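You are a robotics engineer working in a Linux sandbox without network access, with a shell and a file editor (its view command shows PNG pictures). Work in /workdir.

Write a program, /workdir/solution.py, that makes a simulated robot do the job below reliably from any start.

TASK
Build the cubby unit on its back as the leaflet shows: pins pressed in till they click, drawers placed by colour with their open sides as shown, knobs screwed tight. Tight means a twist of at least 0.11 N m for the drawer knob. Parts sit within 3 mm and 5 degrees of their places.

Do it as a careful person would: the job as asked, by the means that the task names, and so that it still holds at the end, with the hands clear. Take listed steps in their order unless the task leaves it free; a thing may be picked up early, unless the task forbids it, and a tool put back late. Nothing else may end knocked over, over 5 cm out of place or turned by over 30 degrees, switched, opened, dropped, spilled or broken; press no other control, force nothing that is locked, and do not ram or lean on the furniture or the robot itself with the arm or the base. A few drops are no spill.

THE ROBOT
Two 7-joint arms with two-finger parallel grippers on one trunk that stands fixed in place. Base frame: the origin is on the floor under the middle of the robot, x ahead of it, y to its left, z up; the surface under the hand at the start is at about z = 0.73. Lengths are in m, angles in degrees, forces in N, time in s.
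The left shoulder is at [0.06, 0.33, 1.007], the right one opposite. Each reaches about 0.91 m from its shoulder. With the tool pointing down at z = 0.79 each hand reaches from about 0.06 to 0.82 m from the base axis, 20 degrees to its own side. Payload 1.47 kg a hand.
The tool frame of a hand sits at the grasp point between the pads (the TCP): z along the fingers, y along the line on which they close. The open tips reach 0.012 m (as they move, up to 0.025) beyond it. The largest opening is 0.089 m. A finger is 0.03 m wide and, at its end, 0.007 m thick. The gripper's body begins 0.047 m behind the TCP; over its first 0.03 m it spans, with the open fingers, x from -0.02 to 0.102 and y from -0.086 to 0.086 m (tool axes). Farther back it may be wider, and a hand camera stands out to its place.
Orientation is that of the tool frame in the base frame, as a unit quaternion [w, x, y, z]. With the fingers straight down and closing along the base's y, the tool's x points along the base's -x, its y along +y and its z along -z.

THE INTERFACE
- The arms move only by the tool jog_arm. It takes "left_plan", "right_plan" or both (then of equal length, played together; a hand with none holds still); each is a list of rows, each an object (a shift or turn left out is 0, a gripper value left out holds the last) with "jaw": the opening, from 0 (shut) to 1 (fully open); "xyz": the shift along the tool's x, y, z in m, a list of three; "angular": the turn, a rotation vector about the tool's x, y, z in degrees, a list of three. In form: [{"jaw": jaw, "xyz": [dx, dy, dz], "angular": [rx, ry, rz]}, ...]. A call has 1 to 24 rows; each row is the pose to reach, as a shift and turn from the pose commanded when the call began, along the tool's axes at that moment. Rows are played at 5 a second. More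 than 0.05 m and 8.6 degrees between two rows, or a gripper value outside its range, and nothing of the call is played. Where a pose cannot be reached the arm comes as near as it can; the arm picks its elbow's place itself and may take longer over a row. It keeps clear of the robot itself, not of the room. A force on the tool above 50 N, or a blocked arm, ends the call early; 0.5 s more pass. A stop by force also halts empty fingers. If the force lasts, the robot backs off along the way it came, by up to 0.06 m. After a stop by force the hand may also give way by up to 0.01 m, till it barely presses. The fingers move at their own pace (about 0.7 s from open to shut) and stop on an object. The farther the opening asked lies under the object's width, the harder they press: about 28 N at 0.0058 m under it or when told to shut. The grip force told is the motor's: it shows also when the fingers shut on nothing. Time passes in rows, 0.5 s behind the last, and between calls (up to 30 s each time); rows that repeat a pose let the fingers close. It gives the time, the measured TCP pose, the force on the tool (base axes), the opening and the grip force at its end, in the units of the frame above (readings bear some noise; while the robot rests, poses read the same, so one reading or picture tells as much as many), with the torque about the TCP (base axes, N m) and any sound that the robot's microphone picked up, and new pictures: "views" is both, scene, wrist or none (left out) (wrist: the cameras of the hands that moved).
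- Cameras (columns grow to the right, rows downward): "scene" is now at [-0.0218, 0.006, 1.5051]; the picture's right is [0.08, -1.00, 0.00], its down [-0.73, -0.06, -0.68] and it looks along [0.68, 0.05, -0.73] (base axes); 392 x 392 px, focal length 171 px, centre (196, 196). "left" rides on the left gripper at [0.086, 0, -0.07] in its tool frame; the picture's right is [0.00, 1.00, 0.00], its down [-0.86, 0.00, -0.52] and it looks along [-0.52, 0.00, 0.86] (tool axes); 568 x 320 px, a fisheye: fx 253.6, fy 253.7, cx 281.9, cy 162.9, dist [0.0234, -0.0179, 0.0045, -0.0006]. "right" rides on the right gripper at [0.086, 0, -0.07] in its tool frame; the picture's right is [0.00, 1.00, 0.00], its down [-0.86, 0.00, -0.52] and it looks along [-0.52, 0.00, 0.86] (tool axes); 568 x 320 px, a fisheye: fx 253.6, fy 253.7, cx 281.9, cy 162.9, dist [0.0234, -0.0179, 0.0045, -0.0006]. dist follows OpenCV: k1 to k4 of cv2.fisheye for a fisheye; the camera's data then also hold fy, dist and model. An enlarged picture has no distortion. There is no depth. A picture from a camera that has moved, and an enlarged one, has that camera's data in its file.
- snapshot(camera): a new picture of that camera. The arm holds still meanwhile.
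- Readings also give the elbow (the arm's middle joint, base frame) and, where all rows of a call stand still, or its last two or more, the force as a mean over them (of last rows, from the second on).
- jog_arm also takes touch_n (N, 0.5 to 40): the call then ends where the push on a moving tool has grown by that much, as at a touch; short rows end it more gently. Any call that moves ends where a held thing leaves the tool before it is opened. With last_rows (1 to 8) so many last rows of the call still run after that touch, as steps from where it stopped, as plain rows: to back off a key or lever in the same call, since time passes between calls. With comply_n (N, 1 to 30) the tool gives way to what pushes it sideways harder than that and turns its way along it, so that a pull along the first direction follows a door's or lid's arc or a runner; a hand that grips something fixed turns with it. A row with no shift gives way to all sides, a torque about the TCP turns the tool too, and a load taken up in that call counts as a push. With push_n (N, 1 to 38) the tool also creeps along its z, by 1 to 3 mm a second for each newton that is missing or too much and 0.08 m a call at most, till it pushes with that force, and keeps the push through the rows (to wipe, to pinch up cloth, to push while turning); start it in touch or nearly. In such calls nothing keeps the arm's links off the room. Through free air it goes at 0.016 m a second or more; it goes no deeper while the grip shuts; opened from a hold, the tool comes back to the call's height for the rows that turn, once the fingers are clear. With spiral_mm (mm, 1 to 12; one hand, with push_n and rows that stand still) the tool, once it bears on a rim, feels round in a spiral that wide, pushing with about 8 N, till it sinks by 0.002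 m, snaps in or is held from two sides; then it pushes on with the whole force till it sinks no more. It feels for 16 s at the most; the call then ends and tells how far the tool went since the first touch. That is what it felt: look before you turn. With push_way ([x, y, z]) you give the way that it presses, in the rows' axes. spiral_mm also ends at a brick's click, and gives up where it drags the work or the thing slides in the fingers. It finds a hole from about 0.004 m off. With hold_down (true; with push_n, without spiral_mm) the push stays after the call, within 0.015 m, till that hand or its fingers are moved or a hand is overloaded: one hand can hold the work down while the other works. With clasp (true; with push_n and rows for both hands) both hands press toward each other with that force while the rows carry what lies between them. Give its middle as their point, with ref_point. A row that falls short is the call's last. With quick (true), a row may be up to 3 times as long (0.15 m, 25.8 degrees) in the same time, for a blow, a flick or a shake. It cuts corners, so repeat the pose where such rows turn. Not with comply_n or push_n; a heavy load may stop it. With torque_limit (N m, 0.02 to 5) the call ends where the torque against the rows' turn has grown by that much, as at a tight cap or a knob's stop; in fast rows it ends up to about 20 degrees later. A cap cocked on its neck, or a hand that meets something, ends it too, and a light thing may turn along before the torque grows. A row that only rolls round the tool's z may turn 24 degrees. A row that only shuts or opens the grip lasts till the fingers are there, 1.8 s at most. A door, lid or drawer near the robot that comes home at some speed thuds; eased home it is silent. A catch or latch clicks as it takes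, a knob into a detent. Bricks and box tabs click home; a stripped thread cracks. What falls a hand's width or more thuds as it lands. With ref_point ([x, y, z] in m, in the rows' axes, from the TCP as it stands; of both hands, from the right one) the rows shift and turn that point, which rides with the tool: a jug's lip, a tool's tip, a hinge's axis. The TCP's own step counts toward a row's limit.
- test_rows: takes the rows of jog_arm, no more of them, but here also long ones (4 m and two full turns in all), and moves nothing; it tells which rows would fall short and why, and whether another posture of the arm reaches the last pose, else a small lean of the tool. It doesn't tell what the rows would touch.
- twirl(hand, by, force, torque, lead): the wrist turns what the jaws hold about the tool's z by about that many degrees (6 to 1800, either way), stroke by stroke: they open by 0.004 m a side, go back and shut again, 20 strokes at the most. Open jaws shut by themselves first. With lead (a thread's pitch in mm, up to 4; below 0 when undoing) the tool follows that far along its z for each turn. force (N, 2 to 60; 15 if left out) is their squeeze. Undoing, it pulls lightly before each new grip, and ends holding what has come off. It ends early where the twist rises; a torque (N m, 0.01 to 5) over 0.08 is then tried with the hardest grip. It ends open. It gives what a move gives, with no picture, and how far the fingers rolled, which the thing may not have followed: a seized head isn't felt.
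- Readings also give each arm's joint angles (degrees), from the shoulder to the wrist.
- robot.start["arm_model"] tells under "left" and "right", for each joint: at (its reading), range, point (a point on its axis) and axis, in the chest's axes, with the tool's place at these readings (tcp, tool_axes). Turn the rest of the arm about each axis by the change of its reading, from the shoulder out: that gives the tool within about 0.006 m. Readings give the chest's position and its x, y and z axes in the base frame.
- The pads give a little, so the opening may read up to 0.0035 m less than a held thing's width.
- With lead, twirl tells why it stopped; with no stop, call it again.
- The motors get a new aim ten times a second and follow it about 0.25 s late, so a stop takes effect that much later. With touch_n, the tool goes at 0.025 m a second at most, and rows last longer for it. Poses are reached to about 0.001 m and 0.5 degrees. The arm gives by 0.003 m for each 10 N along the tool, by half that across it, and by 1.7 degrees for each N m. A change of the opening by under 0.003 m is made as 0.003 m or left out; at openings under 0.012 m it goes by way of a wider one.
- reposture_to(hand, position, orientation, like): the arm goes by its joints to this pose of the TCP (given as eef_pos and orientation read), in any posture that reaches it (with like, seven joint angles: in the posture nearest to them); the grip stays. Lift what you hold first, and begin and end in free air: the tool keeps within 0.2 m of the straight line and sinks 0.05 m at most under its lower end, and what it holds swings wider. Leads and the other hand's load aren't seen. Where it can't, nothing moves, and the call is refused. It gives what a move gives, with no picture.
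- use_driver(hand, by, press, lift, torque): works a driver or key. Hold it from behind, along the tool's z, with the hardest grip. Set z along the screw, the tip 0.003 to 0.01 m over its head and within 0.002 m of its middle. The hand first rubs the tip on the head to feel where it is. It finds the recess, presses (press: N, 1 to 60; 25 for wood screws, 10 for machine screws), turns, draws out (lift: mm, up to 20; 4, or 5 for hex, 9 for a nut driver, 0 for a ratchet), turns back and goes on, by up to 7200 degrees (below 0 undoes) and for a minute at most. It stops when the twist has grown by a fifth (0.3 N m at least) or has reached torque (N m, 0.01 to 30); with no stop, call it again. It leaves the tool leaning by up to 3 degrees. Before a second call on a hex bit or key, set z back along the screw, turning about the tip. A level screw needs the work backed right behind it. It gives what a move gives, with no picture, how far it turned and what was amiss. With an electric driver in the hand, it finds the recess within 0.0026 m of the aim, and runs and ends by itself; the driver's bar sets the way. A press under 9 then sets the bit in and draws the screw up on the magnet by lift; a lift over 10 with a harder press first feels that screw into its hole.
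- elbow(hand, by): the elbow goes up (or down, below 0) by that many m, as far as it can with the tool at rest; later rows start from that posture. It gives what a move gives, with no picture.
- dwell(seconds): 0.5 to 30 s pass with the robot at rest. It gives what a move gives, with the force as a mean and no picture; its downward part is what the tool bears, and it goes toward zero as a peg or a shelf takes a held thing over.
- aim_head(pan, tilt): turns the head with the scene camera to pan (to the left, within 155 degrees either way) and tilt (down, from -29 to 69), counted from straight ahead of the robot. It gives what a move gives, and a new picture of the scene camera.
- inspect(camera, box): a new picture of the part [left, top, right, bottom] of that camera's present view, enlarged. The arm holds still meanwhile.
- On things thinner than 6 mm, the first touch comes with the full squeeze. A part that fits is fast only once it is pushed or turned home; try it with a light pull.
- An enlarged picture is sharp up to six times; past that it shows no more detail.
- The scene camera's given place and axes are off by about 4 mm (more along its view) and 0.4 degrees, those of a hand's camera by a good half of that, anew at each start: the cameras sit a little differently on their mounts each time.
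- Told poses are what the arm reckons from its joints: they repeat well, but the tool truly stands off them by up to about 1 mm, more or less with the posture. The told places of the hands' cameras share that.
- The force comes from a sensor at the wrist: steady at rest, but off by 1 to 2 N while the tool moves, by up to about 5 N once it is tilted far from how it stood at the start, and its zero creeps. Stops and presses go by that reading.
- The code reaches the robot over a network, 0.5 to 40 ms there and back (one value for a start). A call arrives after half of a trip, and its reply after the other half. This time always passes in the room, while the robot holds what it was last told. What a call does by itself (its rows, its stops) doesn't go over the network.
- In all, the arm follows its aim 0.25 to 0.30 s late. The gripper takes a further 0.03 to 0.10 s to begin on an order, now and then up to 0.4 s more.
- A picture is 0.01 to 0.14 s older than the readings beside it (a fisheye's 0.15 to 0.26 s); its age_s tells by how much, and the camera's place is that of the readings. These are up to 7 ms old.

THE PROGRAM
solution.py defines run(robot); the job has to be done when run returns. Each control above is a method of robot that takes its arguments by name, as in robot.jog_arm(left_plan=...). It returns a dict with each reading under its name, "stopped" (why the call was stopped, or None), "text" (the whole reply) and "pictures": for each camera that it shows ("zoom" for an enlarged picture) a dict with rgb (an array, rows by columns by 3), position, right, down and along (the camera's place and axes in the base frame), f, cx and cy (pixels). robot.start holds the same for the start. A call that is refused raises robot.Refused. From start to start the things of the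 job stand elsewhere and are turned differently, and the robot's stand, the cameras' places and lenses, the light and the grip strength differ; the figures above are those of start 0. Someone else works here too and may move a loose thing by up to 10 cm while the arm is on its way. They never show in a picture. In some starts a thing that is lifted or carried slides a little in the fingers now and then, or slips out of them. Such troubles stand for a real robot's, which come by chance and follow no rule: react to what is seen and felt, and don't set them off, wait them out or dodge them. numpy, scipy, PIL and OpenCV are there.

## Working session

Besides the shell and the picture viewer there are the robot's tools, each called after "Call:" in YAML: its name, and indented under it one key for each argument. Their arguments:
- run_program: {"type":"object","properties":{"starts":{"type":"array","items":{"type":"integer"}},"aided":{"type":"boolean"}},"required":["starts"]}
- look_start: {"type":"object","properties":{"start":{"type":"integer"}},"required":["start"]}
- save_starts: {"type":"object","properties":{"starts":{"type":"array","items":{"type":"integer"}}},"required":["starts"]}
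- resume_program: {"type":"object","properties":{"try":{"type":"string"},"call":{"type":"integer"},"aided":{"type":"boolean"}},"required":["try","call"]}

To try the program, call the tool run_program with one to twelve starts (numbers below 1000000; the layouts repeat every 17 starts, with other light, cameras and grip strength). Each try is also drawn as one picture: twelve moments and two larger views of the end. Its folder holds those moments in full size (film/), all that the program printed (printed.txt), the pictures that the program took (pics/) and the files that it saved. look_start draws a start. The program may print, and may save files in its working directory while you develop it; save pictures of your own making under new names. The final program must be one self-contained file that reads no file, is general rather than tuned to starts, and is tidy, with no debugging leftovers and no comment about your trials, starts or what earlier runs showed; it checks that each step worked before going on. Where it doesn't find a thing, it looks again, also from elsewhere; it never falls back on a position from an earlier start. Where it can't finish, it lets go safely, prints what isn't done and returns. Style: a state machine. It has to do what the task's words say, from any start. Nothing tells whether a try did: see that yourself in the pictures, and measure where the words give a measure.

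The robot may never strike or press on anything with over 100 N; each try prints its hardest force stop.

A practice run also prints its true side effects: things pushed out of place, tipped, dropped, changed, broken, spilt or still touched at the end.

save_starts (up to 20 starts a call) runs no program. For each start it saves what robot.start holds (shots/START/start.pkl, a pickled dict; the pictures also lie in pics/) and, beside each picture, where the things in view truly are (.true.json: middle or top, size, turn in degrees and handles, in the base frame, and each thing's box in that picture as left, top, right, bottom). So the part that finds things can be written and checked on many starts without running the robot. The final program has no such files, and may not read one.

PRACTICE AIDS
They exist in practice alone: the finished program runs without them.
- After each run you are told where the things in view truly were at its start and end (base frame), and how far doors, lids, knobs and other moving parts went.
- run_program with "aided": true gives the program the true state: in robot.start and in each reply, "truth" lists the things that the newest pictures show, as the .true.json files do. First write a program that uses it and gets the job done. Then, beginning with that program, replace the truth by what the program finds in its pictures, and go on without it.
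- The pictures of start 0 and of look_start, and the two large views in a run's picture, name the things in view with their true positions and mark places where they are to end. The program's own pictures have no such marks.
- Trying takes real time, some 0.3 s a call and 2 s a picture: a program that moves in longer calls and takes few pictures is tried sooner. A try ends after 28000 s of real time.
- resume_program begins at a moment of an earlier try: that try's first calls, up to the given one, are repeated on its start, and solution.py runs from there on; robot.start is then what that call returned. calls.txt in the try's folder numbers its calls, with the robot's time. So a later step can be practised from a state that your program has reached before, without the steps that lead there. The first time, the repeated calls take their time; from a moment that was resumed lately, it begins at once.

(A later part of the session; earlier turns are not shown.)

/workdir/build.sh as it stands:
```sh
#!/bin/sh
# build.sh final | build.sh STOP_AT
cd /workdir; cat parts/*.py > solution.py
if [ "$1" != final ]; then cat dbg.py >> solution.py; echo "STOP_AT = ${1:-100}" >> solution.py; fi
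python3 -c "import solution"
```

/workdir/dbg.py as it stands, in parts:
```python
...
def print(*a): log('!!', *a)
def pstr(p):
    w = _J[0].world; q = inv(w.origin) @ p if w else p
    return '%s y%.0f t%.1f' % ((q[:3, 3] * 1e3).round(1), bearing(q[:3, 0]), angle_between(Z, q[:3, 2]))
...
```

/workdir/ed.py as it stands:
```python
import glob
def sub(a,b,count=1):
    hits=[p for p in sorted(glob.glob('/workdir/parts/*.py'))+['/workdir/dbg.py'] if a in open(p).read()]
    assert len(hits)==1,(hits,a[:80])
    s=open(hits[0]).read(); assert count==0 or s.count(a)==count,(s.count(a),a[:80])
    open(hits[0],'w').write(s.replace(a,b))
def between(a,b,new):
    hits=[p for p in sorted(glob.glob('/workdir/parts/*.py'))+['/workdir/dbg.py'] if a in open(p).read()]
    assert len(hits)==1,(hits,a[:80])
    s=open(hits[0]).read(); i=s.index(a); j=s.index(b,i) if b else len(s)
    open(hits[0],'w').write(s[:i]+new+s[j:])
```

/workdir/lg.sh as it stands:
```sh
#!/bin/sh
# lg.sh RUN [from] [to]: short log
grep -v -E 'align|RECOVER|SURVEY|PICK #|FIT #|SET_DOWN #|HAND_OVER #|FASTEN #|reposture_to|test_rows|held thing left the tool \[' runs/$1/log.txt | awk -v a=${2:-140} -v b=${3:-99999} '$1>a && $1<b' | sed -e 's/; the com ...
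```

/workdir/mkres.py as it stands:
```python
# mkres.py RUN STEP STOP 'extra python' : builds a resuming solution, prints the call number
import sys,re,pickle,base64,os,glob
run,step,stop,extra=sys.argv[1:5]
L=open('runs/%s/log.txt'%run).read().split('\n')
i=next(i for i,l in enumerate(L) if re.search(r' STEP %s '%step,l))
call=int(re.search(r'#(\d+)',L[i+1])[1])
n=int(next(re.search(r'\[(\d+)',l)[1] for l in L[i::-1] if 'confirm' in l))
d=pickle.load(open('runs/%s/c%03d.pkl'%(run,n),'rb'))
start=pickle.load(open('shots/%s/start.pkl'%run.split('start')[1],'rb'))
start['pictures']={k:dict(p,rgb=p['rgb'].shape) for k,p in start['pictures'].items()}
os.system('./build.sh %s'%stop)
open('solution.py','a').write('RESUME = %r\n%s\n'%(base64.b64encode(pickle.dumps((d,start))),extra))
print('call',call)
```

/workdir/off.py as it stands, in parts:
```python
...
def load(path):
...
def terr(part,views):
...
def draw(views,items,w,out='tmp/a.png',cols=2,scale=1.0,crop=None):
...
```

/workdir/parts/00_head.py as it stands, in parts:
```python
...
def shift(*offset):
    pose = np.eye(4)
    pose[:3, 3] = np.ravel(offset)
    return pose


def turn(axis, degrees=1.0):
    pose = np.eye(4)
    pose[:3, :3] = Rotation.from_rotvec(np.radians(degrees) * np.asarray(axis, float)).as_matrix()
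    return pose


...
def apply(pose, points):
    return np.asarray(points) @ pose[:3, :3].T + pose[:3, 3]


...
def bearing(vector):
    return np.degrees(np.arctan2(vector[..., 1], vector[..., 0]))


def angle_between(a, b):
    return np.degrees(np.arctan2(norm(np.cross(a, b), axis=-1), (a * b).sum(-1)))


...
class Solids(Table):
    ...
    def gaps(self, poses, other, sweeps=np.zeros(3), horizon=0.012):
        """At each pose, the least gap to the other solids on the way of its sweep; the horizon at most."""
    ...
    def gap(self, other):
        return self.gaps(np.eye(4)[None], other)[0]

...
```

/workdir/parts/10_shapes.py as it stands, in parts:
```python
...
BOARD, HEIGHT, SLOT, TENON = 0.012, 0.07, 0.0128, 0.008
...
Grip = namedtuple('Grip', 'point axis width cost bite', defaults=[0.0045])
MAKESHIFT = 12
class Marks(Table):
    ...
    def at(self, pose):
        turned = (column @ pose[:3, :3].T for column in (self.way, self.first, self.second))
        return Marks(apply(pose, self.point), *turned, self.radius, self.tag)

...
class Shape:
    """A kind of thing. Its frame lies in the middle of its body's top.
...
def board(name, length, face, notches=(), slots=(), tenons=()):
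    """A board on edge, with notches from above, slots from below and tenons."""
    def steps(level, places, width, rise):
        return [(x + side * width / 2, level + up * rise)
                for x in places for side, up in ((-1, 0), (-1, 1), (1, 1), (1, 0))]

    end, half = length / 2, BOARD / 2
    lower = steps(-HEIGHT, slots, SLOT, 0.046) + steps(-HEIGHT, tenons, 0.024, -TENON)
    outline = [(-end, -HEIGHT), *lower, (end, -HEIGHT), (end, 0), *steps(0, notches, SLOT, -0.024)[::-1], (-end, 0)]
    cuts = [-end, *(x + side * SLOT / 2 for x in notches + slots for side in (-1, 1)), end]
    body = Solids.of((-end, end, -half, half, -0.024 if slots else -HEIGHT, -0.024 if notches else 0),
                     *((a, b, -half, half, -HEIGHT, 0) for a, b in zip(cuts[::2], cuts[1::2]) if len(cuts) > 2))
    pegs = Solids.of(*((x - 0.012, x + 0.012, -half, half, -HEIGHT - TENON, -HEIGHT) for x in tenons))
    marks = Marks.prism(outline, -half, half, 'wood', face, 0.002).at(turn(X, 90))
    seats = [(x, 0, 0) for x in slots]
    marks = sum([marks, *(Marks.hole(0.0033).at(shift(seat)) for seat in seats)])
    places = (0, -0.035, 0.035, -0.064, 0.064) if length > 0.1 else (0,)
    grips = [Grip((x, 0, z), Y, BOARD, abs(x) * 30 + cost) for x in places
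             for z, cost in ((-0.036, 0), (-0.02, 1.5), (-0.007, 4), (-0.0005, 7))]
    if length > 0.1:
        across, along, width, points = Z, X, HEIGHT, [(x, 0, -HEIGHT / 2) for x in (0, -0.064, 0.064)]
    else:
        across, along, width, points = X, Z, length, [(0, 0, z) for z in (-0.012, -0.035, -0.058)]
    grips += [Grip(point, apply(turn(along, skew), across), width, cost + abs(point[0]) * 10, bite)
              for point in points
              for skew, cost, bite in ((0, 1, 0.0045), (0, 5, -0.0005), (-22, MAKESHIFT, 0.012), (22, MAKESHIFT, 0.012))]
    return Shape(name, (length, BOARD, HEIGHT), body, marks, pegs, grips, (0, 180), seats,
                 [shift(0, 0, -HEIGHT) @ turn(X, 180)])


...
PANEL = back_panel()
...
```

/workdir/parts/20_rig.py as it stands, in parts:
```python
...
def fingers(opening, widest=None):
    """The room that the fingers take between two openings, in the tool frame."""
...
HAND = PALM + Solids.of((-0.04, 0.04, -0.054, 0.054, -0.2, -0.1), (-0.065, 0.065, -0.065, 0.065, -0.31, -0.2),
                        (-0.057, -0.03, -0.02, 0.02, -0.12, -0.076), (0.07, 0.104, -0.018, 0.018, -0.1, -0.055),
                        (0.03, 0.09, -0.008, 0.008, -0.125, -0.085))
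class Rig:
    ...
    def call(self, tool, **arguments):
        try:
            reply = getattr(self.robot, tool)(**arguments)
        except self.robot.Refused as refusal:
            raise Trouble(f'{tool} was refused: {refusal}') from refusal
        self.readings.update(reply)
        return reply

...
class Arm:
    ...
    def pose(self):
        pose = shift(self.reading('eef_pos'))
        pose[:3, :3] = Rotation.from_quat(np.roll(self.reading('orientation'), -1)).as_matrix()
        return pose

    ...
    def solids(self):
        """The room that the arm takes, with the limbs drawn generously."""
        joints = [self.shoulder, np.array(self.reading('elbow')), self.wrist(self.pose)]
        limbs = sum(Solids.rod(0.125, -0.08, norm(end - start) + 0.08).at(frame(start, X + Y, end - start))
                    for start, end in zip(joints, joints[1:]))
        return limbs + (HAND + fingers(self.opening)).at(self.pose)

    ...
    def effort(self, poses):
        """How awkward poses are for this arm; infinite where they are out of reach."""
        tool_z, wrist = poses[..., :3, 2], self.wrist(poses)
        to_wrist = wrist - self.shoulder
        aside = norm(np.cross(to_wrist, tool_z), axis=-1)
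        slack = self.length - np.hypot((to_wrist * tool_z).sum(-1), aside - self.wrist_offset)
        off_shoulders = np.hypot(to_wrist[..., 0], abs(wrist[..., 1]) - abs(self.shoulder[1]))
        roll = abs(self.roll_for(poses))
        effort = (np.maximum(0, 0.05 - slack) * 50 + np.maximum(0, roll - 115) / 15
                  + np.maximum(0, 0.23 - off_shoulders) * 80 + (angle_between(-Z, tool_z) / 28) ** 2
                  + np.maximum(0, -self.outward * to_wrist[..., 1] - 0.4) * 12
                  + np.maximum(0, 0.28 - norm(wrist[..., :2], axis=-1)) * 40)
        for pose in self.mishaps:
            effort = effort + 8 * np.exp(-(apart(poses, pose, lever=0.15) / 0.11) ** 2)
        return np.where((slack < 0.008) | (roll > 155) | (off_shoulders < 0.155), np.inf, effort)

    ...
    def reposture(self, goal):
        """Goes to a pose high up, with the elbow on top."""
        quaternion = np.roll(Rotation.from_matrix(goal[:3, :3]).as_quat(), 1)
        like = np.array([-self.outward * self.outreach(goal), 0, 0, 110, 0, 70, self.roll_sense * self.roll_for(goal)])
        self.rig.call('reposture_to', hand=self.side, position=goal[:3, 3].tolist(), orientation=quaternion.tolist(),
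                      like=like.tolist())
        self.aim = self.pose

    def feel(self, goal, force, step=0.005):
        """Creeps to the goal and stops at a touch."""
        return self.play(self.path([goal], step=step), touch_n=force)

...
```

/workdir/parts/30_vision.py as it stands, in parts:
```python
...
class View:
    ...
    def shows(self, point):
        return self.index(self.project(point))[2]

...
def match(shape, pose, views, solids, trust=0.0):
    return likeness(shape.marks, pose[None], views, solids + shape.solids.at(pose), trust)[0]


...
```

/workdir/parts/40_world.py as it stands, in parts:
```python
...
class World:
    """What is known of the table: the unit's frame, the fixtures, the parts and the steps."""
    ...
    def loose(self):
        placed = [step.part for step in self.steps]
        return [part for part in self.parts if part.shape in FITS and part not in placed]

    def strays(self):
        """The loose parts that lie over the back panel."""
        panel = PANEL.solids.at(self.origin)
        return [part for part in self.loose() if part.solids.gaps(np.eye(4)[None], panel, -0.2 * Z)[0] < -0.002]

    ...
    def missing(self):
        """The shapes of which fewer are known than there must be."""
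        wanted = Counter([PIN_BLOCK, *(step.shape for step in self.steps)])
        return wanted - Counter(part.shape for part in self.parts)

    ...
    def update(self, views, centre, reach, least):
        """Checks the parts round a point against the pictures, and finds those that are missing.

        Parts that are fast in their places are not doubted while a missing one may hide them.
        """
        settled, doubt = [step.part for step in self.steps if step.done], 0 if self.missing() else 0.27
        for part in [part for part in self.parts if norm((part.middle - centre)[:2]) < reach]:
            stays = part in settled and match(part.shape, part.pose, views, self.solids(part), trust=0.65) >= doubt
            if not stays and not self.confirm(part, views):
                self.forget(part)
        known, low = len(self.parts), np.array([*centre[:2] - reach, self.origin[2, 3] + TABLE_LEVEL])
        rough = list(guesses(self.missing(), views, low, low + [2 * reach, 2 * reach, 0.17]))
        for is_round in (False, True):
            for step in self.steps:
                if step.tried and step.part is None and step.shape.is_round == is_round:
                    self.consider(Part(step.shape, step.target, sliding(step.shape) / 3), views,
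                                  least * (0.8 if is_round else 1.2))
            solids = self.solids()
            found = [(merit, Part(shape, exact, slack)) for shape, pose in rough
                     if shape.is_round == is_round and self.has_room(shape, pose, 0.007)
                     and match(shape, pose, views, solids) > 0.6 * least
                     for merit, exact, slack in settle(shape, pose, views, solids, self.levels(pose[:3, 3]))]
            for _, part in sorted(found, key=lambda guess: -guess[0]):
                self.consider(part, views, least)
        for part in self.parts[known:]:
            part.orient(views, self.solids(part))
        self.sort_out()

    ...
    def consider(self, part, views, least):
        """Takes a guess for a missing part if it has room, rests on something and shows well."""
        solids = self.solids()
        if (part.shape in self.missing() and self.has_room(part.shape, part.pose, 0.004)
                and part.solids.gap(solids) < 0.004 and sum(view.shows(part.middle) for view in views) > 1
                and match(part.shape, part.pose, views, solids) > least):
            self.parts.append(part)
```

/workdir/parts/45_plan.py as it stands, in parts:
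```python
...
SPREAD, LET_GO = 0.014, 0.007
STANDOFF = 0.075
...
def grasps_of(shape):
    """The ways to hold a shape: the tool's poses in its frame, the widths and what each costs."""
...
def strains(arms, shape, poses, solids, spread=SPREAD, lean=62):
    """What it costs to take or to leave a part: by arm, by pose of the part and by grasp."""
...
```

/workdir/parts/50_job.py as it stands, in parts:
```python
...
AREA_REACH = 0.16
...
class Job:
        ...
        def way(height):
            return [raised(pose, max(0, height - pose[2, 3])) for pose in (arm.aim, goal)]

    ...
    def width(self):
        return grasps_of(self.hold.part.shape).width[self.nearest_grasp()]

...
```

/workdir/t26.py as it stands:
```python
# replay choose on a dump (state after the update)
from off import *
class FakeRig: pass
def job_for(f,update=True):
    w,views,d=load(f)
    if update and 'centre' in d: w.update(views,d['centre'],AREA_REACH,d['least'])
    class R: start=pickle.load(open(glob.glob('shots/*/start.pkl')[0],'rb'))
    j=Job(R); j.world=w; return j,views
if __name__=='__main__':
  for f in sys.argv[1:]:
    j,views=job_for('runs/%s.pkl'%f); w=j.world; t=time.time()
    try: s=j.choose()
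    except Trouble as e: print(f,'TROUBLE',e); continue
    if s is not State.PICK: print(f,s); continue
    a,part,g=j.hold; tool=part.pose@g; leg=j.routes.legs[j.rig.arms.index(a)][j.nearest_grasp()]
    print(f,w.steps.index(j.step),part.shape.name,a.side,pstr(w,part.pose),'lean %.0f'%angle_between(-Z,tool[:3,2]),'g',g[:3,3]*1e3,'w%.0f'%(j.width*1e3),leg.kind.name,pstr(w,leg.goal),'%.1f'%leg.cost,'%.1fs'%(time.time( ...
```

View /workdir/tmp/a.png

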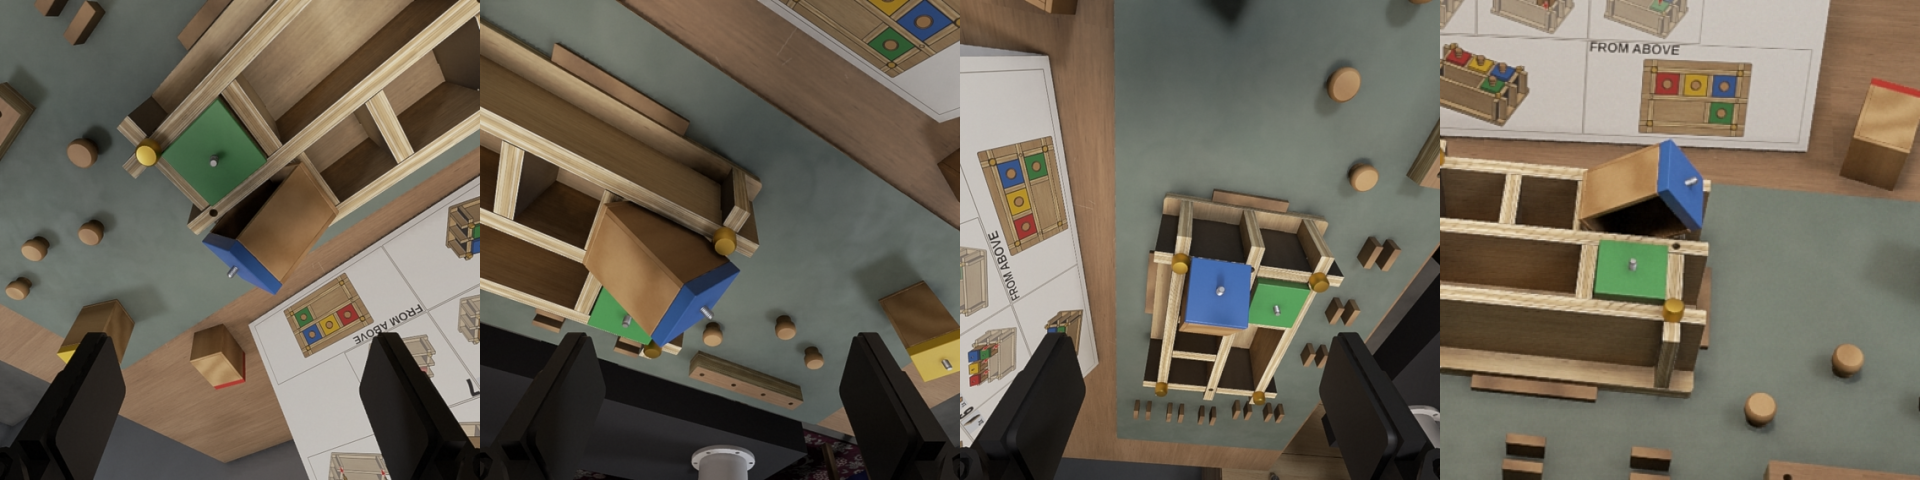

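```bash
cd /workdir && cat > t34.py <<'EOF'
from t26 import *
j,views=job_for('runs/%s.pkl'%sys.argv[1]); w=j.world
for p in w.loose(): print(p.shape.name,pstr(w,p.pose),terr(p,views)[1], p in w.strays(), p.votes)
for p in w.strays():
    c=strains(j.rig.arms,p.shape,[p.pose],w.solids(p))[:,0]
    print(p.shape.name,np.isfinite(c).sum(1),c.min(1))
    G=grasps_of(p.shape); tools=p.pose@G.tool
    lean=angle_between(-Z,tools[:,:3,2])
    for k in np.argsort(lean)[:25]:
        hand=HAND+fingers(G.width[k],G.width[k]+SPREAD)
        print(k,'lean %.0f w%.0f'%(lean[k],G.width[k]*1e3),G.tool[k][:3,3]*1e3,c[:,k],hand.gaps(tools[k:k+1],w.solids(p),-STANDOFF*tools[k,:3,2])*1e3)
draw(views,[(p.shape,p.pose) for p in w.strays()],w,cols=4,scale=.75)
EOF
python3 t34.py 027_start59/u112
```

```text
yellow drawer [  47.4 -353.8   67.8] y65 t0.0 ERR[-0.   1.2  0.5] ty65.0 tt0 False [0. 0. 0. 0.]
knob [ -98.5 -177.2    9.8] y0 t0.0 ERR[ 0.2  1.  -0. ] ty-4.0 tt0 False [0. 0. 0. 0.]
knob [ -74.2 -313.2    9.9] y0 t0.0  False [0. 0. 0. 0.]
knob [ -46.  -246.2    9.8] y0 t0.0 ERR[-0.3  0.9 -0. ] ty-21.0 tt0 False [0. 0. 0. 0.]
knob [ -58.6 -387.4    9.9] y0 t0.0  False [0. 0. 0. 0.]
red drawer [ 241.  -298.9    2.3] y58 t90.0 ERR[-4.6  2.7  0.5] ty132.0 tt90 False [0. 0. 0. 0.]
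```

```bash
cd /workdir && grep -n -E 'blue|update|!!' runs/027_start59/log.txt | awk -F: '$1>95' | cut -c1-170 | sed -n 1,32p
```

```text
98: 388.4   update [62, 63, 64, 65] [-208.5 -226.4   20. ] y-0 t0.0 cpu 2 missing {}
175: 640.4 !! FIT: the left hand was stopped: dropped
178: 654.6   update [97, 98, 99, 100] [-130.    -7.5   20. ] y-0 t0.0 cpu 1 missing {}
200: 726.9 STEP 13 blue drawer right [  79.4 -215.2   67.8] y-100 t0.0 lean 0 roll -28 g [0.  0.  8.7] w53 FIT 1.0 cpu 0.2
202: 732.9   confirm blue drawer [111] True 0.56>0.70 d [ 0.3 -1.2  0. ] rot 0.0 [  79.7 -216.4   67.8] y-100 t0.0 ERR[ 0.4 -0.5  0.5] ty-100.0 tt0 [0.0, -1.6, -2.26, -0.
206: 745.6 !! FIT: the right hand was stopped: dropped
211: 760.5   update [112, 113, 114, 115] [  45.7 -109.6   19.9] y0 t0.0 cpu 4 missing {'divider': 1}
212: 760.5     + blue drawer 0.58 [  31.1 -101.7  108.4] y-89 t53.8 ERR[ 0.1  4.5 -3.1] ty-90.0 tt54
215: 760.5 !! FASTEN: no hand gets at the locking pin
219: 784.3   update [116, 117, 118, 119] [  63.7 -100.2   19.9] y0 t0.0 cpu 2 missing {'divider': 1}
221: 784.3 !! FASTEN: no hand gets at the locking pin
224: 802.8   update [120, 121, 122, 123] [  64.  -100.2   19.9] y0 t0.0 cpu 2 missing {'divider': 1}
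226: 802.8 !! FASTEN: no hand gets at the locking pin
230: 825.0   update [124, 125, 126, 127] [  64.  -100.2   19.9] y0 t0.0 cpu 2 missing {'divider': 1}
232: 825.0 !! FASTEN: no hand gets at the locking pin
236: 849.1   update [128, 129, 130, 131] [  64.1 -100.2   19.9] y0 t0.0 cpu 2 missing {'divider': 1}
238: 849.1 !! FASTEN: no hand gets at the locking pin
242: 872.9   update [132, 133, 134, 135] [  64.1 -100.3   19.9] y0 t0.0 cpu 2 missing {'divider': 1}
244: 872.9 !! FASTEN: no hand gets at the locking pin
248: 896.7   update [136, 137, 138, 139] [  64.1 -100.3   19.9] y0 t0.0 cpu 2 missing {'divider': 1}
250: 896.7 !! FASTEN: no hand gets at the locking pin
254: 919.0   update [140, 141, 142, 143] [  64.2 -100.2   19.9] y0 t0.0 cpu 2 missing {'divider': 1}
256: 919.0 !! FASTEN: no hand gets at the locking pin
260: 942.0   update [144, 145, 146, 147] [  64.  -100.2   19.9] y0 t0.0 cpu 1 missing {'divider': 1}
262: 942.0 !! FASTEN: no hand gets at the locking pin
266: 964.7   update [148, 149, 150, 151] [  64.  -100.2   19.9] y0 t0.0 cpu 2 missing {'divider': 1}
268: 964.7 !! FASTEN: no hand gets at the locking pin
272: 988.4   update [152, 153, 154, 155] [  64.1 -100.1   19.9] y0 t0.0 cpu 2 missing {'divider': 1}
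274: 988.4 !! FASTEN: no hand gets at the locking pin
278:1011.9   update [156, 157, 158, 159] [  64.2 -100.3   19.9] y0 t0.0 cpu 2 missing {'divider': 1}
280:1011.9 !! FASTEN: no hand gets at the locking pin
282:1011.9 !! Not done: locking pin, divider, blue drawer, yellow drawer, red drawer, knob, knob, knob, knob.
```

```bash
cd /workdir && cat > t35.py <<'EOF'
from off import *
f=sys.argv[1]
w,views,d=load('runs/%s.pkl'%f)
print('missing',{k.name:n for k,n in w.missing().items()})
_c=World.consider
def consider(self,part,views,least):
    s=self.solids(); bodies=sum([PANEL.body.at(self.origin), *(p.shape.body.at(p.pose) for p in self.parts)])
    if part.shape in self.missing(): print(part.shape.name,pstr(self,part.pose),terr(part,views)[1],'room %.1f'%(part.shape.body.at(part.pose).gap(bodies)*1e3),'gap %.1f'%(part.solids.gap(s)*1e3),'m %.2f'%match(part.shape,part.pose,views,s))
    _c(self,part,views,least)
World.consider=consider
_h=World.has_room
def has_room(self,shape,pose,o):
    r=_h(self,shape,pose,o)
    if o>.005 and len(sys.argv)>2: print('   rough',shape.name,pstr(self,pose),r,'%.2f'%match(shape,pose,views,self.solids()))
    return r
World.has_room=has_room
w.update(views,d['centre'],AREA_REACH,d['least'])
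print('missing',{k.name:n for k,n in w.missing().items()})
for v in views[:1]:
    for t in v.truth:
        if 'blue' in t['name']: print(t, pstr(w,shift(t['centre'])))
EOF
python3 t35.py 027_start59/u112 1
```

```text
missing {'blue drawer': 1}
   rough blue drawer [  30.9 -102.3  108.2] y91 t54.1 True 0.59
   rough blue drawer [  30.9 -102.3  108.2] y-89 t54.1 True 0.58
   rough blue drawer [  30.5 -101.8  108.2] y1 t54.1 False 0.54
   rough blue drawer [  31.3 -101.6  109.2] y-179 t54.4 True 0.53
   rough blue drawer [ 32.1 -95.3 104.1] y87 t124.7 True 0.20
   rough blue drawer [ 32.7 -93.7 105.3] y-178 t124.4 True 0.19
   rough blue drawer [ 32.6 -94.9 104.8] y-85 t126.3 True 0.19
   rough blue drawer [ 32.7 -94.1 105.3] y2 t124.5 True 0.18
blue drawer [  31.1 -101.7  108.3] y91 t53.7 ERR[ 0.1  4.5 -3.1] ty-90.0 tt54 room -7.1 gap -7.1 m 0.59
blue drawer [  31.1 -101.7  108.3] y-89 t53.7 ERR[ 0.1  4.5 -3.1] ty-90.0 tt54 room -7.1 gap -7.1 m 0.58
blue drawer [  30.6 -101.1  109.6] y-179 t52.9 ERR[-0.4  4.8 -2.4] ty-90.0 tt54 room -6.9 gap -6.9 m 0.52
missing {'blue drawer': 1}
{'name': 'small blue drawer', 'centre': [0.522, -0.023, 0.842], 'size': [0.053, 0.05, 0.089], 'yaw': -90.0, 'tilt': 54, 'foot_top_z': [0.794, 0.889]} [ 31.1 -74.   87.8] y0 t0.0
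```

```bash
cd /workdir && python3 - <<'EOF'
from ed import *
between('''        """Takes a guess for a missing part if it has room''',None,'''        """Takes a guess for a missing part if it rests on something, shows well and has room.

        One that shows very well may overlap more, as the parts that it leans on may have given way.
        """
        solids = self.solids()
        if part.shape in self.missing() and part.solids.gap(solids) < 0.004:
            score = match(part.shape, part.pose, views, solids)
            if (score > least and sum(view.shows(part.middle) for view in views) > 1
                    and self.has_room(part.shape, part.pose, np.interp(score, [0.4, 0.5], [0.004, 0.009]))):
                self.parts.append(part)
''')
sub("self.has_room(shape, pose, 0.007)","self.has_room(shape, pose, 0.007 if is_round else 0.01)")
EOF
python3 t34.py 027_start59/u112
```

```text
yellow drawer [  47.4 -353.8   67.8] y65 t0.0 ERR[-0.   1.2  0.5] ty65.0 tt0 False [0. 0. 0. 0.]
knob [ -98.5 -177.2    9.8] y0 t0.0 ERR[ 0.2  1.  -0. ] ty-4.0 tt0 False [0. 0. 0. 0.]
knob [ -74.2 -313.2    9.9] y0 t0.0  False [0. 0. 0. 0.]
knob [ -46.  -246.2    9.8] y0 t0.0 ERR[-0.3  0.9 -0. ] ty-21.0 tt0 False [0. 0. 0. 0.]
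knob [ -58.6 -387.4    9.9] y0 t0.0  False [0. 0. 0. 0.]
red drawer [ 241.  -298.9    2.3] y58 t90.0 ERR[-4.6  2.7  0.5] ty132.0 tt90 False [0. 0. 0. 0.]
blue drawer [  31.1 -101.7  108.3] y-89 t53.7 ERR[ 0.1  4.5 -3.1] ty-90.0 tt54 True [ 0.  -1.7 -1.5 -6.2]
blue drawer [ 75 108] [0. 0.]
901 lean 6 w50 [ -3.1   0.  -73.4] [inf inf] [-12.5]
695 lean 6 w50 [-29.1   0.  -56.1] [inf inf] [-0.7]
694 lean 6 w50 [-39.1   0.  -73.4] [1.9 2.9] [1.7]
693 lean 6 w50 [-34.1   0.  -64.7] [inf inf] [-0.7]
595 lean 6 w50 [-34.1   0.    3.3] [0.  0.7] [12.]
807 lean 6 w50 [1.9 0.  3.3] [1.7 2.2] [2.3]
808 lean 6 w50 [-3.1  0.  -5.4] [1.7 2.3] [2.3]
809 lean 6 w50 [ 6.9  0.  11.9] [1.3 1.8] [3.4]
597 lean 6 w50 [-29.1   0.   11.9] [0.  0.7] [12.]
596 lean 6 w50 [-39.1   0.   -5.4] [0.  0.8] [12.]
683 lean 6 w50 [-29.1   0.  -56.1] [inf inf] [-0.7]
682 lean 6 w50 [-34.1   0.  -64.7] [inf inf] [-0.7]
572 lean 6 w50 [-29.1   0.   11.9] [0.8 0. ] [12.]
900 lean 6 w50 [ -3.1   0.  -73.4] [inf inf] [-12.5]
571 lean 6 w50 [-34.1   0.    3.3] [0.8 0. ] [12.]
573 lean 6 w50 [-39.1   0.   -5.4] [0.7 0. ] [12.]
783 lean 6 w50 [1.9 0.  3.3] [2.5 1.7] [2.3]
784 lean 6 w50 [ 6.9  0.  11.9] [2.2 1.3] [3.4]
684 lean 6 w50 [-39.1   0.  -73.4] [2.3 1.9] [1.7]
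785 lean 6 w50 [-3.1  0.  -5.4] [2.5 1.7] [2.3]
786 lean 9 w50 [4.9 0.  7.1] [2.8 1.3] [3.8]
788 lean 9 w50 [-2.2  0.   0.1] [2.6 1.3] [3.8]
787 lean 9 w50 [11.9  0.  14.2] [2.9 1.3] [3.8]
686 lean 9 w50 [-24.1   0.  -53.8] [inf inf] [-0.7]
687 lean 9 w50 [-38.2   0.  -67.9] [2.1 1.4] [3.5]
```

```bash
cd /workdir && grep -n -E 'STEP|INJECTED|PICK #' runs/027_start58/log.txt | head -8 | cut -c1-150; python3 t26.py 027_start58/$(ls runs/027_start58 | grep '^u' | sed -n 5p | cut -d. -f1); grep -E 'update' runs/027_start58/log.txt | head -8 | cut -c1-120
```

```text
31: 166.8 STEP 0 side panel left [-149.3  269.9   66. ] y90 t0.0 lean 0 roll -76 g [  0.    0.  -15.1] w12 FIT 0.3 cpu 0.6
32: 166.8 PICK #107
36: 183.4   INJECTED DROP at [-137.1  240.   153.4] y-83 t179.8
43: 198.4 STEP 0 side panel left [-89.4 269.9  66. ] y90 t0.0 lean 0 roll -79 g [  0.    0.  -15.1] w12 FIT 0.3 cpu 0.1
44: 198.4 PICK #134
52: 223.2 STEP 1 side panel right [-212.9  271.5   -6.3] y-91 t115.8 lean 26 roll 7 g [-64.   19.3 -35. ] w70 HAND_OVER 11.3 cpu 1.3
53: 223.2 PICK #155
59: 232.6 STEP 1 side panel right [-212.9  271.5   -6.3] y-91 t115.8 lean 30 roll 4 g [ 70.   21.4 -35. ] w70 HAND_OVER 11.3 cpu 1.4
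027_start58/u032 0 side panel left [-89.4 269.9  66. ] y90 t0.0 lean 0 g [  0.    0.  -15.1] w12 FIT [   0. -100.   70.] y180 t0.0 0.3 0.9s
  92.8   update [15, 16, 17, 18] [-130. -290.   20.] y-0 t0.0 cpu 13 missing {'side panel': 2, 'shelf board': 3, 'divide
 121.8   update [19, 20, 21, 22] [  90. -290.   20.] y-0 t0.0 cpu 5 missing {'side panel': 2, 'shelf board': 3, 'divider
 142.6   update [23, 24, 25, 26] [-30. 290.  20.] y-0 t0.0 cpu 7 missing {'divider': 3}
 166.8   update [27, 28, 29, 30] [-100.    0.   20.] y-0 t0.0 cpu 2 missing {}
 198.4   update [32, 33, 34, 35] [-149.   270.5   20. ] y-0 t0.0 cpu 2 missing {}
 278.4   update [42, 43, 44, 45] [-181.5  271.2   20. ] y-0 t0.0 cpu 1 missing {}
 332.7   update [47, 48, 49, 50] [-196.   316.7   20. ] y-0 t0.0 cpu 2 missing {}
```

```bash
cd /workdir && python3 mkres.py 027_start58 1 2 'MAX_TROUBLES = 10'
```

```text
call 155
```

Call:
resume_program:
  try: "027_start58"
  call: 155
  aided: true

```text
start 58: the program ran to its end; ended at 348 s after 107 calls; force stops 0; side effects: none; picture: runs/030_start58/film.png
truly, at the start (base frame, m): side panel middle [0.29, 0.27, 0.781], turned 0.0 degrees; side panel middle [0.35, 0.27, 0.781], turned 0.0 degrees; shelf board middle [0.41, 0.3, 0.777], turned -90.0 degrees; shelf board middle [0.47, 0.3, 0.777], turned -90.0 degrees; shelf board middle [0.53, 0.3, 0.777], turned -90.0 degrees; divider middle [0.28, 0.095, 0.781], turned 0.0 degrees; divider middle [0.28, 0.0, 0.781], turned 0.0 degrees; divider middle [0.28, -0.095, 0.781], turned 0.0 degrees; small red drawer middle [0.556, -0.326, 0.786], turned 20.0 degrees; small yellow drawer middle [0.43, -0.305, 0.786], turned -95.0 degrees; small blue drawer middle [0.537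, -0.198, 0.786], turned 82.0 degrees; small green drawer middle [0.43, -0.215, 0.786], turned -82.0 degrees; drawer knob middle [0.374, -0.153, 0.753], turned -12.0 degrees; locking pin middle [0.28, -0.161, 0.766], turned 176.0 degrees; drawer knob middle [0.366, -0.236, 0.753], turned 56.0 degrees; locking pin middle [0.209, -0.236, 0.745], turned -80.0 degrees
truly, at the end (base frame, m): side panel middle [0.441, 0.101, 0.785], turned -90.0 degrees; side panel middle [0.44, -0.1, 0.785], turned 90.0 degrees; shelf board middle [0.41, 0.3, 0.777], turned -90.0 degrees; shelf board middle [0.47, 0.3, 0.777], turned -90.0 degrees; shelf board middle [0.53, 0.3, 0.777], turned -90.0 degrees; divider middle [0.28, 0.095, 0.781], turned 0.0 degrees; divider middle [0.28, 0.0, 0.781], turned 0.0 degrees; divider middle [0.28, -0.095, 0.781], turned 0.0 degrees; small red drawer middle [0.556, -0.326, 0.786], turned 20.0 degrees; small yellow drawer middle [0.43, -0.305, 0.786], turned -95.0 degrees; small blue drawer middle [0.537, -0.198, 0.786], turned 82.0 degrees; small green drawer middle [0.43, -0.215, 0.786], turned -82.0 degrees; drawer knob middle [0.374, -0.153, 0.753], turned -12.0 degrees; locking pin middle [0.28, -0.161, 0.766], turned 176.0 degrees; drawer knob middle [0.366, -0.236, 0.753], turned 56.0 degrees; locking pin middle [0.209, -0.236, 0.745], turned -80.0 degrees
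done 2 troubles 6
```

```bash
cd /workdir && W=170 ./lg.sh 030_start58 200 | head -50
```

```text
 223.3 STEP 1 side panel right [-212.9 271.5 -6.3] y-91 t115.8 lean 39 roll 19 g [ 65. 21.7 -35. ] w70 HAND_OVER 11.3
 248.8 leg HAND_OVER [ 8.8 16.7 356.3] y-154 t30.0 11.3
 249.9 !! HAND_OVER: the right arm cannot get there
 250.6 leg HAND_OVER [ -6.4 25.4 343.5] y-134 t60.0 11.8
 253.3 !! HAND_OVER: the right arm cannot get there
 254.2 leg HAND_OVER [ -6.4 7.9 356.3] y-94 t30.0 12.5
 256.5 !! HAND_OVER: the right arm cannot get there
 257.3 leg HAND_OVER [ 24. 25.4 343.5] y-169 t60.0 12.7
 259.6 !! HAND_OVER: the right arm cannot get there
 260.4 leg HAND_OVER [ 8.8 16.7 356.3] y180 t30.0 13.2
 262.7 !! HAND_OVER: the right arm cannot get there
 263.5 leg HAND_OVER [-17.5 14.4 343.5] y-136 t60.0 13.7
 268.1 !! HAND_OVER: the right hand was stopped: stopped in row 10 (right hand): the held thing left the tool
 288.6 update [1, 2, 3, 4] [-59.5 -13.4 20. ] y-0 t0.0 missing {}
 288.6 + side panel 0.51 [-35.4 53.3 6. ] y-144 t90.0 ERR[-1.7 3.7 -0. ] ty-98.0 tt90
 288.6 STEP 1 side panel right [-35.4 53.3 6. ] y-144 t90.0 lean 0 roll -7 g [-64. 14.3 -35. ] w70 HAND_OVER 11.8
 307.1 leg HAND_OVER [ 35. 14.3 343.5] y120 t60.0 11.8
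 323.3 leg FIT [ -0. 100. 70.] y180 t0.0 0.3
 338.9 FINISH #101
 347.8 !! Not done: shelf board, shelf board, shelf board, locking pin, locking pin, locking pin, locking pin, divider, divider, divider, green drawer, blue drawer, yello
```

```bash
cd /workdir && awk '$1>222 && $1<270' runs/030_start58/log.txt | cut -c1-330 | head -30
```

```text
 223.3 STEP 1 side panel right [-212.9  271.5   -6.3] y-91 t115.8 lean 39 roll 19 g [ 65.   21.7 -35. ] w70 HAND_OVER 11.3 cpu 2.6
 223.3 PICK #0
 233.7    #4 reposture_to {'like': [-7.416465463235599, 0.0, 0.0, 110.0, 0.0, 70.0, 67.53589365948716]}  [] tcp [  37.1 -243.4  190. ] w88.7 [-37.4, 3.2, 32.0, 122.1, 35.5, 73.8, 53.9]
 240.2   confirm side panel [0] True 0.69>0.69 d [ 0.1 -0.   0.2] rot 0.0 [-212.7  271.5   -6.1] y-91 t115.8 ERR[-0.   0.7 -0.1] ty179.0 tt116
 248.8   leg HAND_OVER [  8.8  16.7 356.3] y-154 t30.0 11.3
 248.8 HAND_OVER #14
 248.8    #15 test_rows {} right hand would fall short: row 2, 3, 4, 5, 6 (row 2: joint 3, 7 at its end (1 is at the shoulder); short by 0.043 m and 13.0 degrees; another posture of the arm reaches [] tcp [-191.6  206.   115.4] w69.7 [-90.7, -24.4, 175.4, 110.3, 121.5, -21.5, -139.8]
 249.9    #18 test_rows {} right hand would fall short: row 2, 3, 4, 5, 6 (row 2: joint 3, 7 at its end (1 is at the shoulder); short by 0.057 m and 18.0 degrees; another posture of the arm reaches [] tcp [-192.2  205.9  174.8] w69.7 [-94.3, -20.4, 176.6, 102.1, 141.4, -28.6, -164.1]
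 249.9    #20 test_rows {} right hand would fall short: row 2, 3, 4, 5, 6 (row 2: joint 3, 7 at its end (1 is at the shoulder); short by 0.057 m and 18.0 degrees; another posture of the arm reaches [] tcp [-192.2  205.9  174.8] w69.7 [-94.3, -20.4, 176.6, 102.1, 141.4, -28.6, -164.1]
 249.9 !! HAND_OVER: the right arm cannot get there
 249.9 RECOVER #20
 250.6   leg HAND_OVER [ -6.4  25.4 343.5] y-134 t60.0 11.8
 250.6 HAND_OVER #21
 250.6    #22 test_rows {} right hand would fall short: row 2, 3, 4, 5 (row 2: joint 3, 7 at its end (1 is at the shoulder); short by 0.153 m and 36.0 degrees; another posture of the arm reaches th [] tcp [-192.  206.  177.] w69.7 [-94.4, -20.3, 176.6, 101.9, 141.7, -28.8, -164.5]
 253.3    #25 test_rows {} right hand would fall short: row 2, 3, 4, 5 (row 2: joint 3, 7 at its end (1 is at the shoulder); short by 0.168 m and 43.0 degrees; another posture of the arm reaches th [] tcp [-192.9  204.8  236.1] w69.7 [-94.8, -17.3, 175.9, 95.2, 149.5, -36.1, -174.6]
 253.3    #27 test_rows {} right hand would fall short: row 2, 3, 4, 5 (row 2: joint 3, 7 at its end (1 is at the shoulder); short by 0.168 m and 43.0 degrees; another posture of the arm reaches th [] tcp [-192.9  204.8  236.1] w69.7 [-94.8, -17.3, 175.9, 95.2, 149.5, -36.1, -174.6]
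 253.3 !! HAND_OVER: the right arm cannot get there
 253.3 RECOVER #27
 254.2   leg HAND_OVER [ -6.4   7.9 356.3] y-94 t30.0 12.5
 254.2 HAND_OVER #28
 254.2    #29 test_rows {} right hand would fall short: row 2, 3, 4, 5, 6 (row 2: joint 3, 7 at its end (1 is at the shoulder); short by 0.122 m and 31.0 degrees; another posture of the arm reaches [] tcp [-193.6  205.4  237.6] w69.7 [-94.9, -17.3, 176.1, 94.9, 149.7, -36.4, -174.9]
 256.5    #32 test_rows {} right hand would fall short: row 2, 3, 4, 5, 6 (row 2: joint 3, 7 at its end (1 is at the shoulder); short by 0.113 m and 30.0 degrees; another posture of the arm reaches [] tcp [-193.7  205.2  238.2] w69.7 [-94.9, -17.3, 176.2, 94.8, 149.8, -36.5, -175.0]
 256.5    #34 test_rows {} right hand would fall short: row 2, 3, 4, 5, 6 (row 2: joint 3, 7 at its end (1 is at the shoulder); short by 0.113 m and 30.0 degrees; another posture of the arm reaches [] tcp [-193.7  205.2  238.2] w69.7 [-94.9, -17.3, 176.2, 94.8, 149.8, -36.5, -175.0]
 256.5 !! HAND_OVER: the right arm cannot get there
 256.5 RECOVER #34
 257.3   leg HAND_OVER [ 24.   25.4 343.5] y-169 t60.0 12.7
 257.3 HAND_OVER #35
 257.3    #36 test_rows {} right hand would fall short: row 2, 3, 4, 5, 6, 7 (row 2: joint 3, 7 at its end (1 is at the shoulder); short by 0.045 m and 20.0 degrees; another posture of the arm reac [] tcp [-193.6  205.2  240. ] w69.7 [-95.1, -17.2, 176.2, 94.6, 150.0, -36.8, -175.3]
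 259.6    #39 test_rows {} right hand would fall short: row 2, 3, 4, 5, 6, 7 (row 2: joint 3, 7 at its end (1 is at the shoulder); short by 0.02 m and 8.0 degrees; another posture of the arm reache [] tcp [-196.1  204.9  258.4] w69.7 [-94.5, -16.5, 176.2, 92.8, 150.2, -39.1, -175.5]
 259.6    #41 test_rows {} right hand would fall short: row 2, 3, 4, 5, 6, 7 (row 2: joint 3, 7 at its end (1 is at the shoulder); short by 0.02 m and 8.0 degrees; another posture of the arm reache [] tcp [-196.1  204.9  258.4] w69.7 [-94.5, -16.5, 176.2, 92.8, 150.2, -39.1, -175.5]
```

```bash
cd /workdir && sed -n '165,175p' runs/030_start58/calls.txt | cut -c1-150; cat > solution.py <<'EOF'
import numpy as np
def run(robot):
    s = robot.start
    print(s['right_joint angles'], s['right_elbow'], s['right_eef_pos'])
    for like in (None, [-80, 0, 0, 110, 0, 70, 0]):
        try:
            kw = dict(like=like) if like else {}
            r = robot.reposture_to(hand='right', position=(np.array(s['right_eef_pos']) + [0, 0, .06]).tolist(), orientation=list(s['right_orientation']), **kw)
            print('ok', r['right_joint angles'], r['right_elbow'])
        except robot.Refused as e:
            print('refused', e)
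    for k in range(2):
        try:
            r = robot.elbow(hand='right', by=0.3)
            print(r['text'][:200], r['right_joint angles'], r['right_elbow'], r['right_eef_pos'])
        except robot.Refused as e:
            print('refused', e)
    for like in ([-40, 0, 0, 110, 0, 70, 0], None):
        try:
            kw = dict(like=like) if like else {}
            r = robot.reposture_to(hand='right', position=[.4, 0, 1.05], orientation=list(s['right_orientation']), **kw)
            print('ok', r['right_joint angles'], r['right_elbow'], r['right_grip_width'])
        except robot.Refused as e:
            print('refused', e)
EOF
```

```text
165 242.5 s jog_arm
166 244.9 s jog_arm
167 246.3 s jog_arm
168 247.5 s jog_arm
169 248.8 s jog_arm
170 248.8 s test_rows
171 249.9 s jog_arm
172 249.9 s test_rows
173 249.9 s test_rows
174 250.6 s jog_arm
175 252.3 s test_rows
```

Call:
resume_program:
  try: "030_start58"
  call: 169
  aided: true

```text
start 58: the program ran to its end; ended at 258 s after 6 calls; force stops 0; side effects: none; picture: runs/031_start58/film.png
truly, at the start (base frame, m): side panel middle [0.29, 0.27, 0.781], turned 0.0 degrees; side panel middle [0.35, 0.27, 0.781], turned 0.0 degrees; shelf board middle [0.41, 0.3, 0.777], turned -90.0 degrees; shelf board middle [0.47, 0.3, 0.777], turned -90.0 degrees; shelf board middle [0.53, 0.3, 0.777], turned -90.0 degrees; divider middle [0.28, 0.095, 0.781], turned 0.0 degrees; divider middle [0.28, 0.0, 0.781], turned 0.0 degrees; divider middle [0.28, -0.095, 0.781], turned 0.0 degrees; small red drawer middle [0.556, -0.326, 0.786], turned 20.0 degrees; small yellow drawer middle [0.43, -0.305, 0.786], turned -95.0 degrees; small blue drawer middle [0.537, -0.198, 0.786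], turned 82.0 degrees; small green drawer middle [0.43, -0.215, 0.786], turned -82.0 degrees; drawer knob middle [0.374, -0.153, 0.753], turned -12.0 degrees; locking pin middle [0.28, -0.161, 0.766], turned 176.0 degrees; drawer knob middle [0.366, -0.236, 0.753], turned 56.0 degrees; locking pin middle [0.209, -0.236, 0.745], turned -80.0 degrees
truly, at the end (base frame, m): side panel middle [0.261, 0.264, 0.764], turned 180.0 degrees; side panel middle [0.44, -0.1, 0.785], turned 90.0 degrees; shelf board middle [0.41, 0.3, 0.777], turned -90.0 degrees; shelf board middle [0.47, 0.3, 0.777], turned -90.0 degrees; shelf board middle [0.53, 0.3, 0.777], turned -90.0 degrees; divider middle [0.28, 0.095, 0.781], turned 0.0 degrees; divider middle [0.28, 0.0, 0.781], turned 0.0 degrees; divider middle [0.28, -0.095, 0.781], turned 0.0 degrees; small red drawer middle [0.556, -0.326, 0.786], turned 20.0 degrees; small yellow drawer middle [0.43, -0.305, 0.786], turned -95.0 degrees; small blue drawer middle [0.537, -0.198, 0.786], turned 82.0 degrees; small green drawer middle [0.43, -0.215, 0.786], turned -82.0 degrees; drawer knob middle [0.374, -0.153, 0.753], turned -12.0 degrees; locking pin middle [0.28, -0.161, 0.766], turned 176.0 degrees; locking pin middle [0.209, -0.236, 0.745], turned -80.0 degrees; drawer knob middle [0.345, -0.307, 0.753], turned -90.0 degrees
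[-90.5, -24.4, 175.2, 110.6, 120.7, -21.3, -139.0] [0.066, -0.161, 1.2521] [0.249, 0.2071, 0.8696]
ok [-28.1, -34.1, 102.9, 128.7, 60.0, 13.8, -64.4] [-0.069, -0.203, 1.243]
refused it found no way there; nothing moved
t: 253.2
left_eef_pos: [0.2969, 0.4988, 1.0807]
left_orientation: [-0.001, 0.953, 0.302, 0.001]
left_contact_force: [0.1, -0.1, 0.1]
left_moment: [0.01, 0.02, -0.01]
left_grip_width: 0.0884
left_grasp [-46.3, -12.4, 115.6, 133.0, -24.4, 5.1, 0.8] [0.036, -0.2359, 1.288] [0.2494, 0.2071, 0.9298]
t: 254.0
left_eef_pos: [0.2969, 0.4989, 1.0807]
left_orientation: [-0.001, 0.953, 0.302, 0.001]
left_contact_force: [-0.2, -0.3, 0.3]
left_moment: [0.03, -0.03, -0.02]
left_grip_width: 0.0884
left_gra [-46.3, -12.3, 115.7, 133.0, -24.2, 5.2, 0.6] [0.036, -0.2359, 1.288] [0.2492, 0.2071, 0.9299]
ok [31.0, -25.3, 12.0, 143.2, 25.8, 24.6, -73.0] [-0.013, -0.3609, 1.2941] 0.0
ok [30.9, -25.2, 12.1, 143.2, 25.7, 24.6, -73.0] [-0.013, -0.3609, 1.2941] 0.0
```

```bash
cd /workdir && python3 - <<'EOF'
from ed import *
sub('''                  + np.maximum(0, -self.outward * to_wrist[..., 1] - 0.4) * 12
''','''                  + np.maximum(0, -self.outward * to_wrist[..., 1] - 0.4) * 12
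                  + np.maximum(0, -self.outward * bearing(to_wrist) - 66) / 3
''')
between("    grips += [Grip(point, apply(turn(along, skew)","    return Shape(name, (length, BOARD",'''    kinds = (0, 1, 10, 0.0045), (0, 5, 60, -0.0005), (-22, MAKESHIFT, 10, 0.012), (22, MAKESHIFT, 10, 0.012)
    grips += [Grip(point, apply(turn(along, skew), across), width, cost + abs(point[0]) * off_centre, bite)
              for point in points for skew, cost, off_centre, bite in kinds]
''')
between('''        self.rig.call('reposture_to', hand=self.side''',"    def feel(self",'''        where = {'hand': self.side, 'position': goal[:3, 3].tolist(), 'orientation': quaternion.tolist()}
        try:
            self.rig.call('reposture_to', **where, like=like.tolist())
        except Trouble:
            self.rig.call('reposture_to', **where)
        self.aim = self.pose

''')
sub('''"""Goes to a pose high up, with the elbow on top."""''','''"""Goes to a pose high up, with the elbow on top if there is a way to that."""''')
EOF
./build.sh 100; echo "MAX_TROUBLES = 30" >> solution.py
```

```text
(no output)
```

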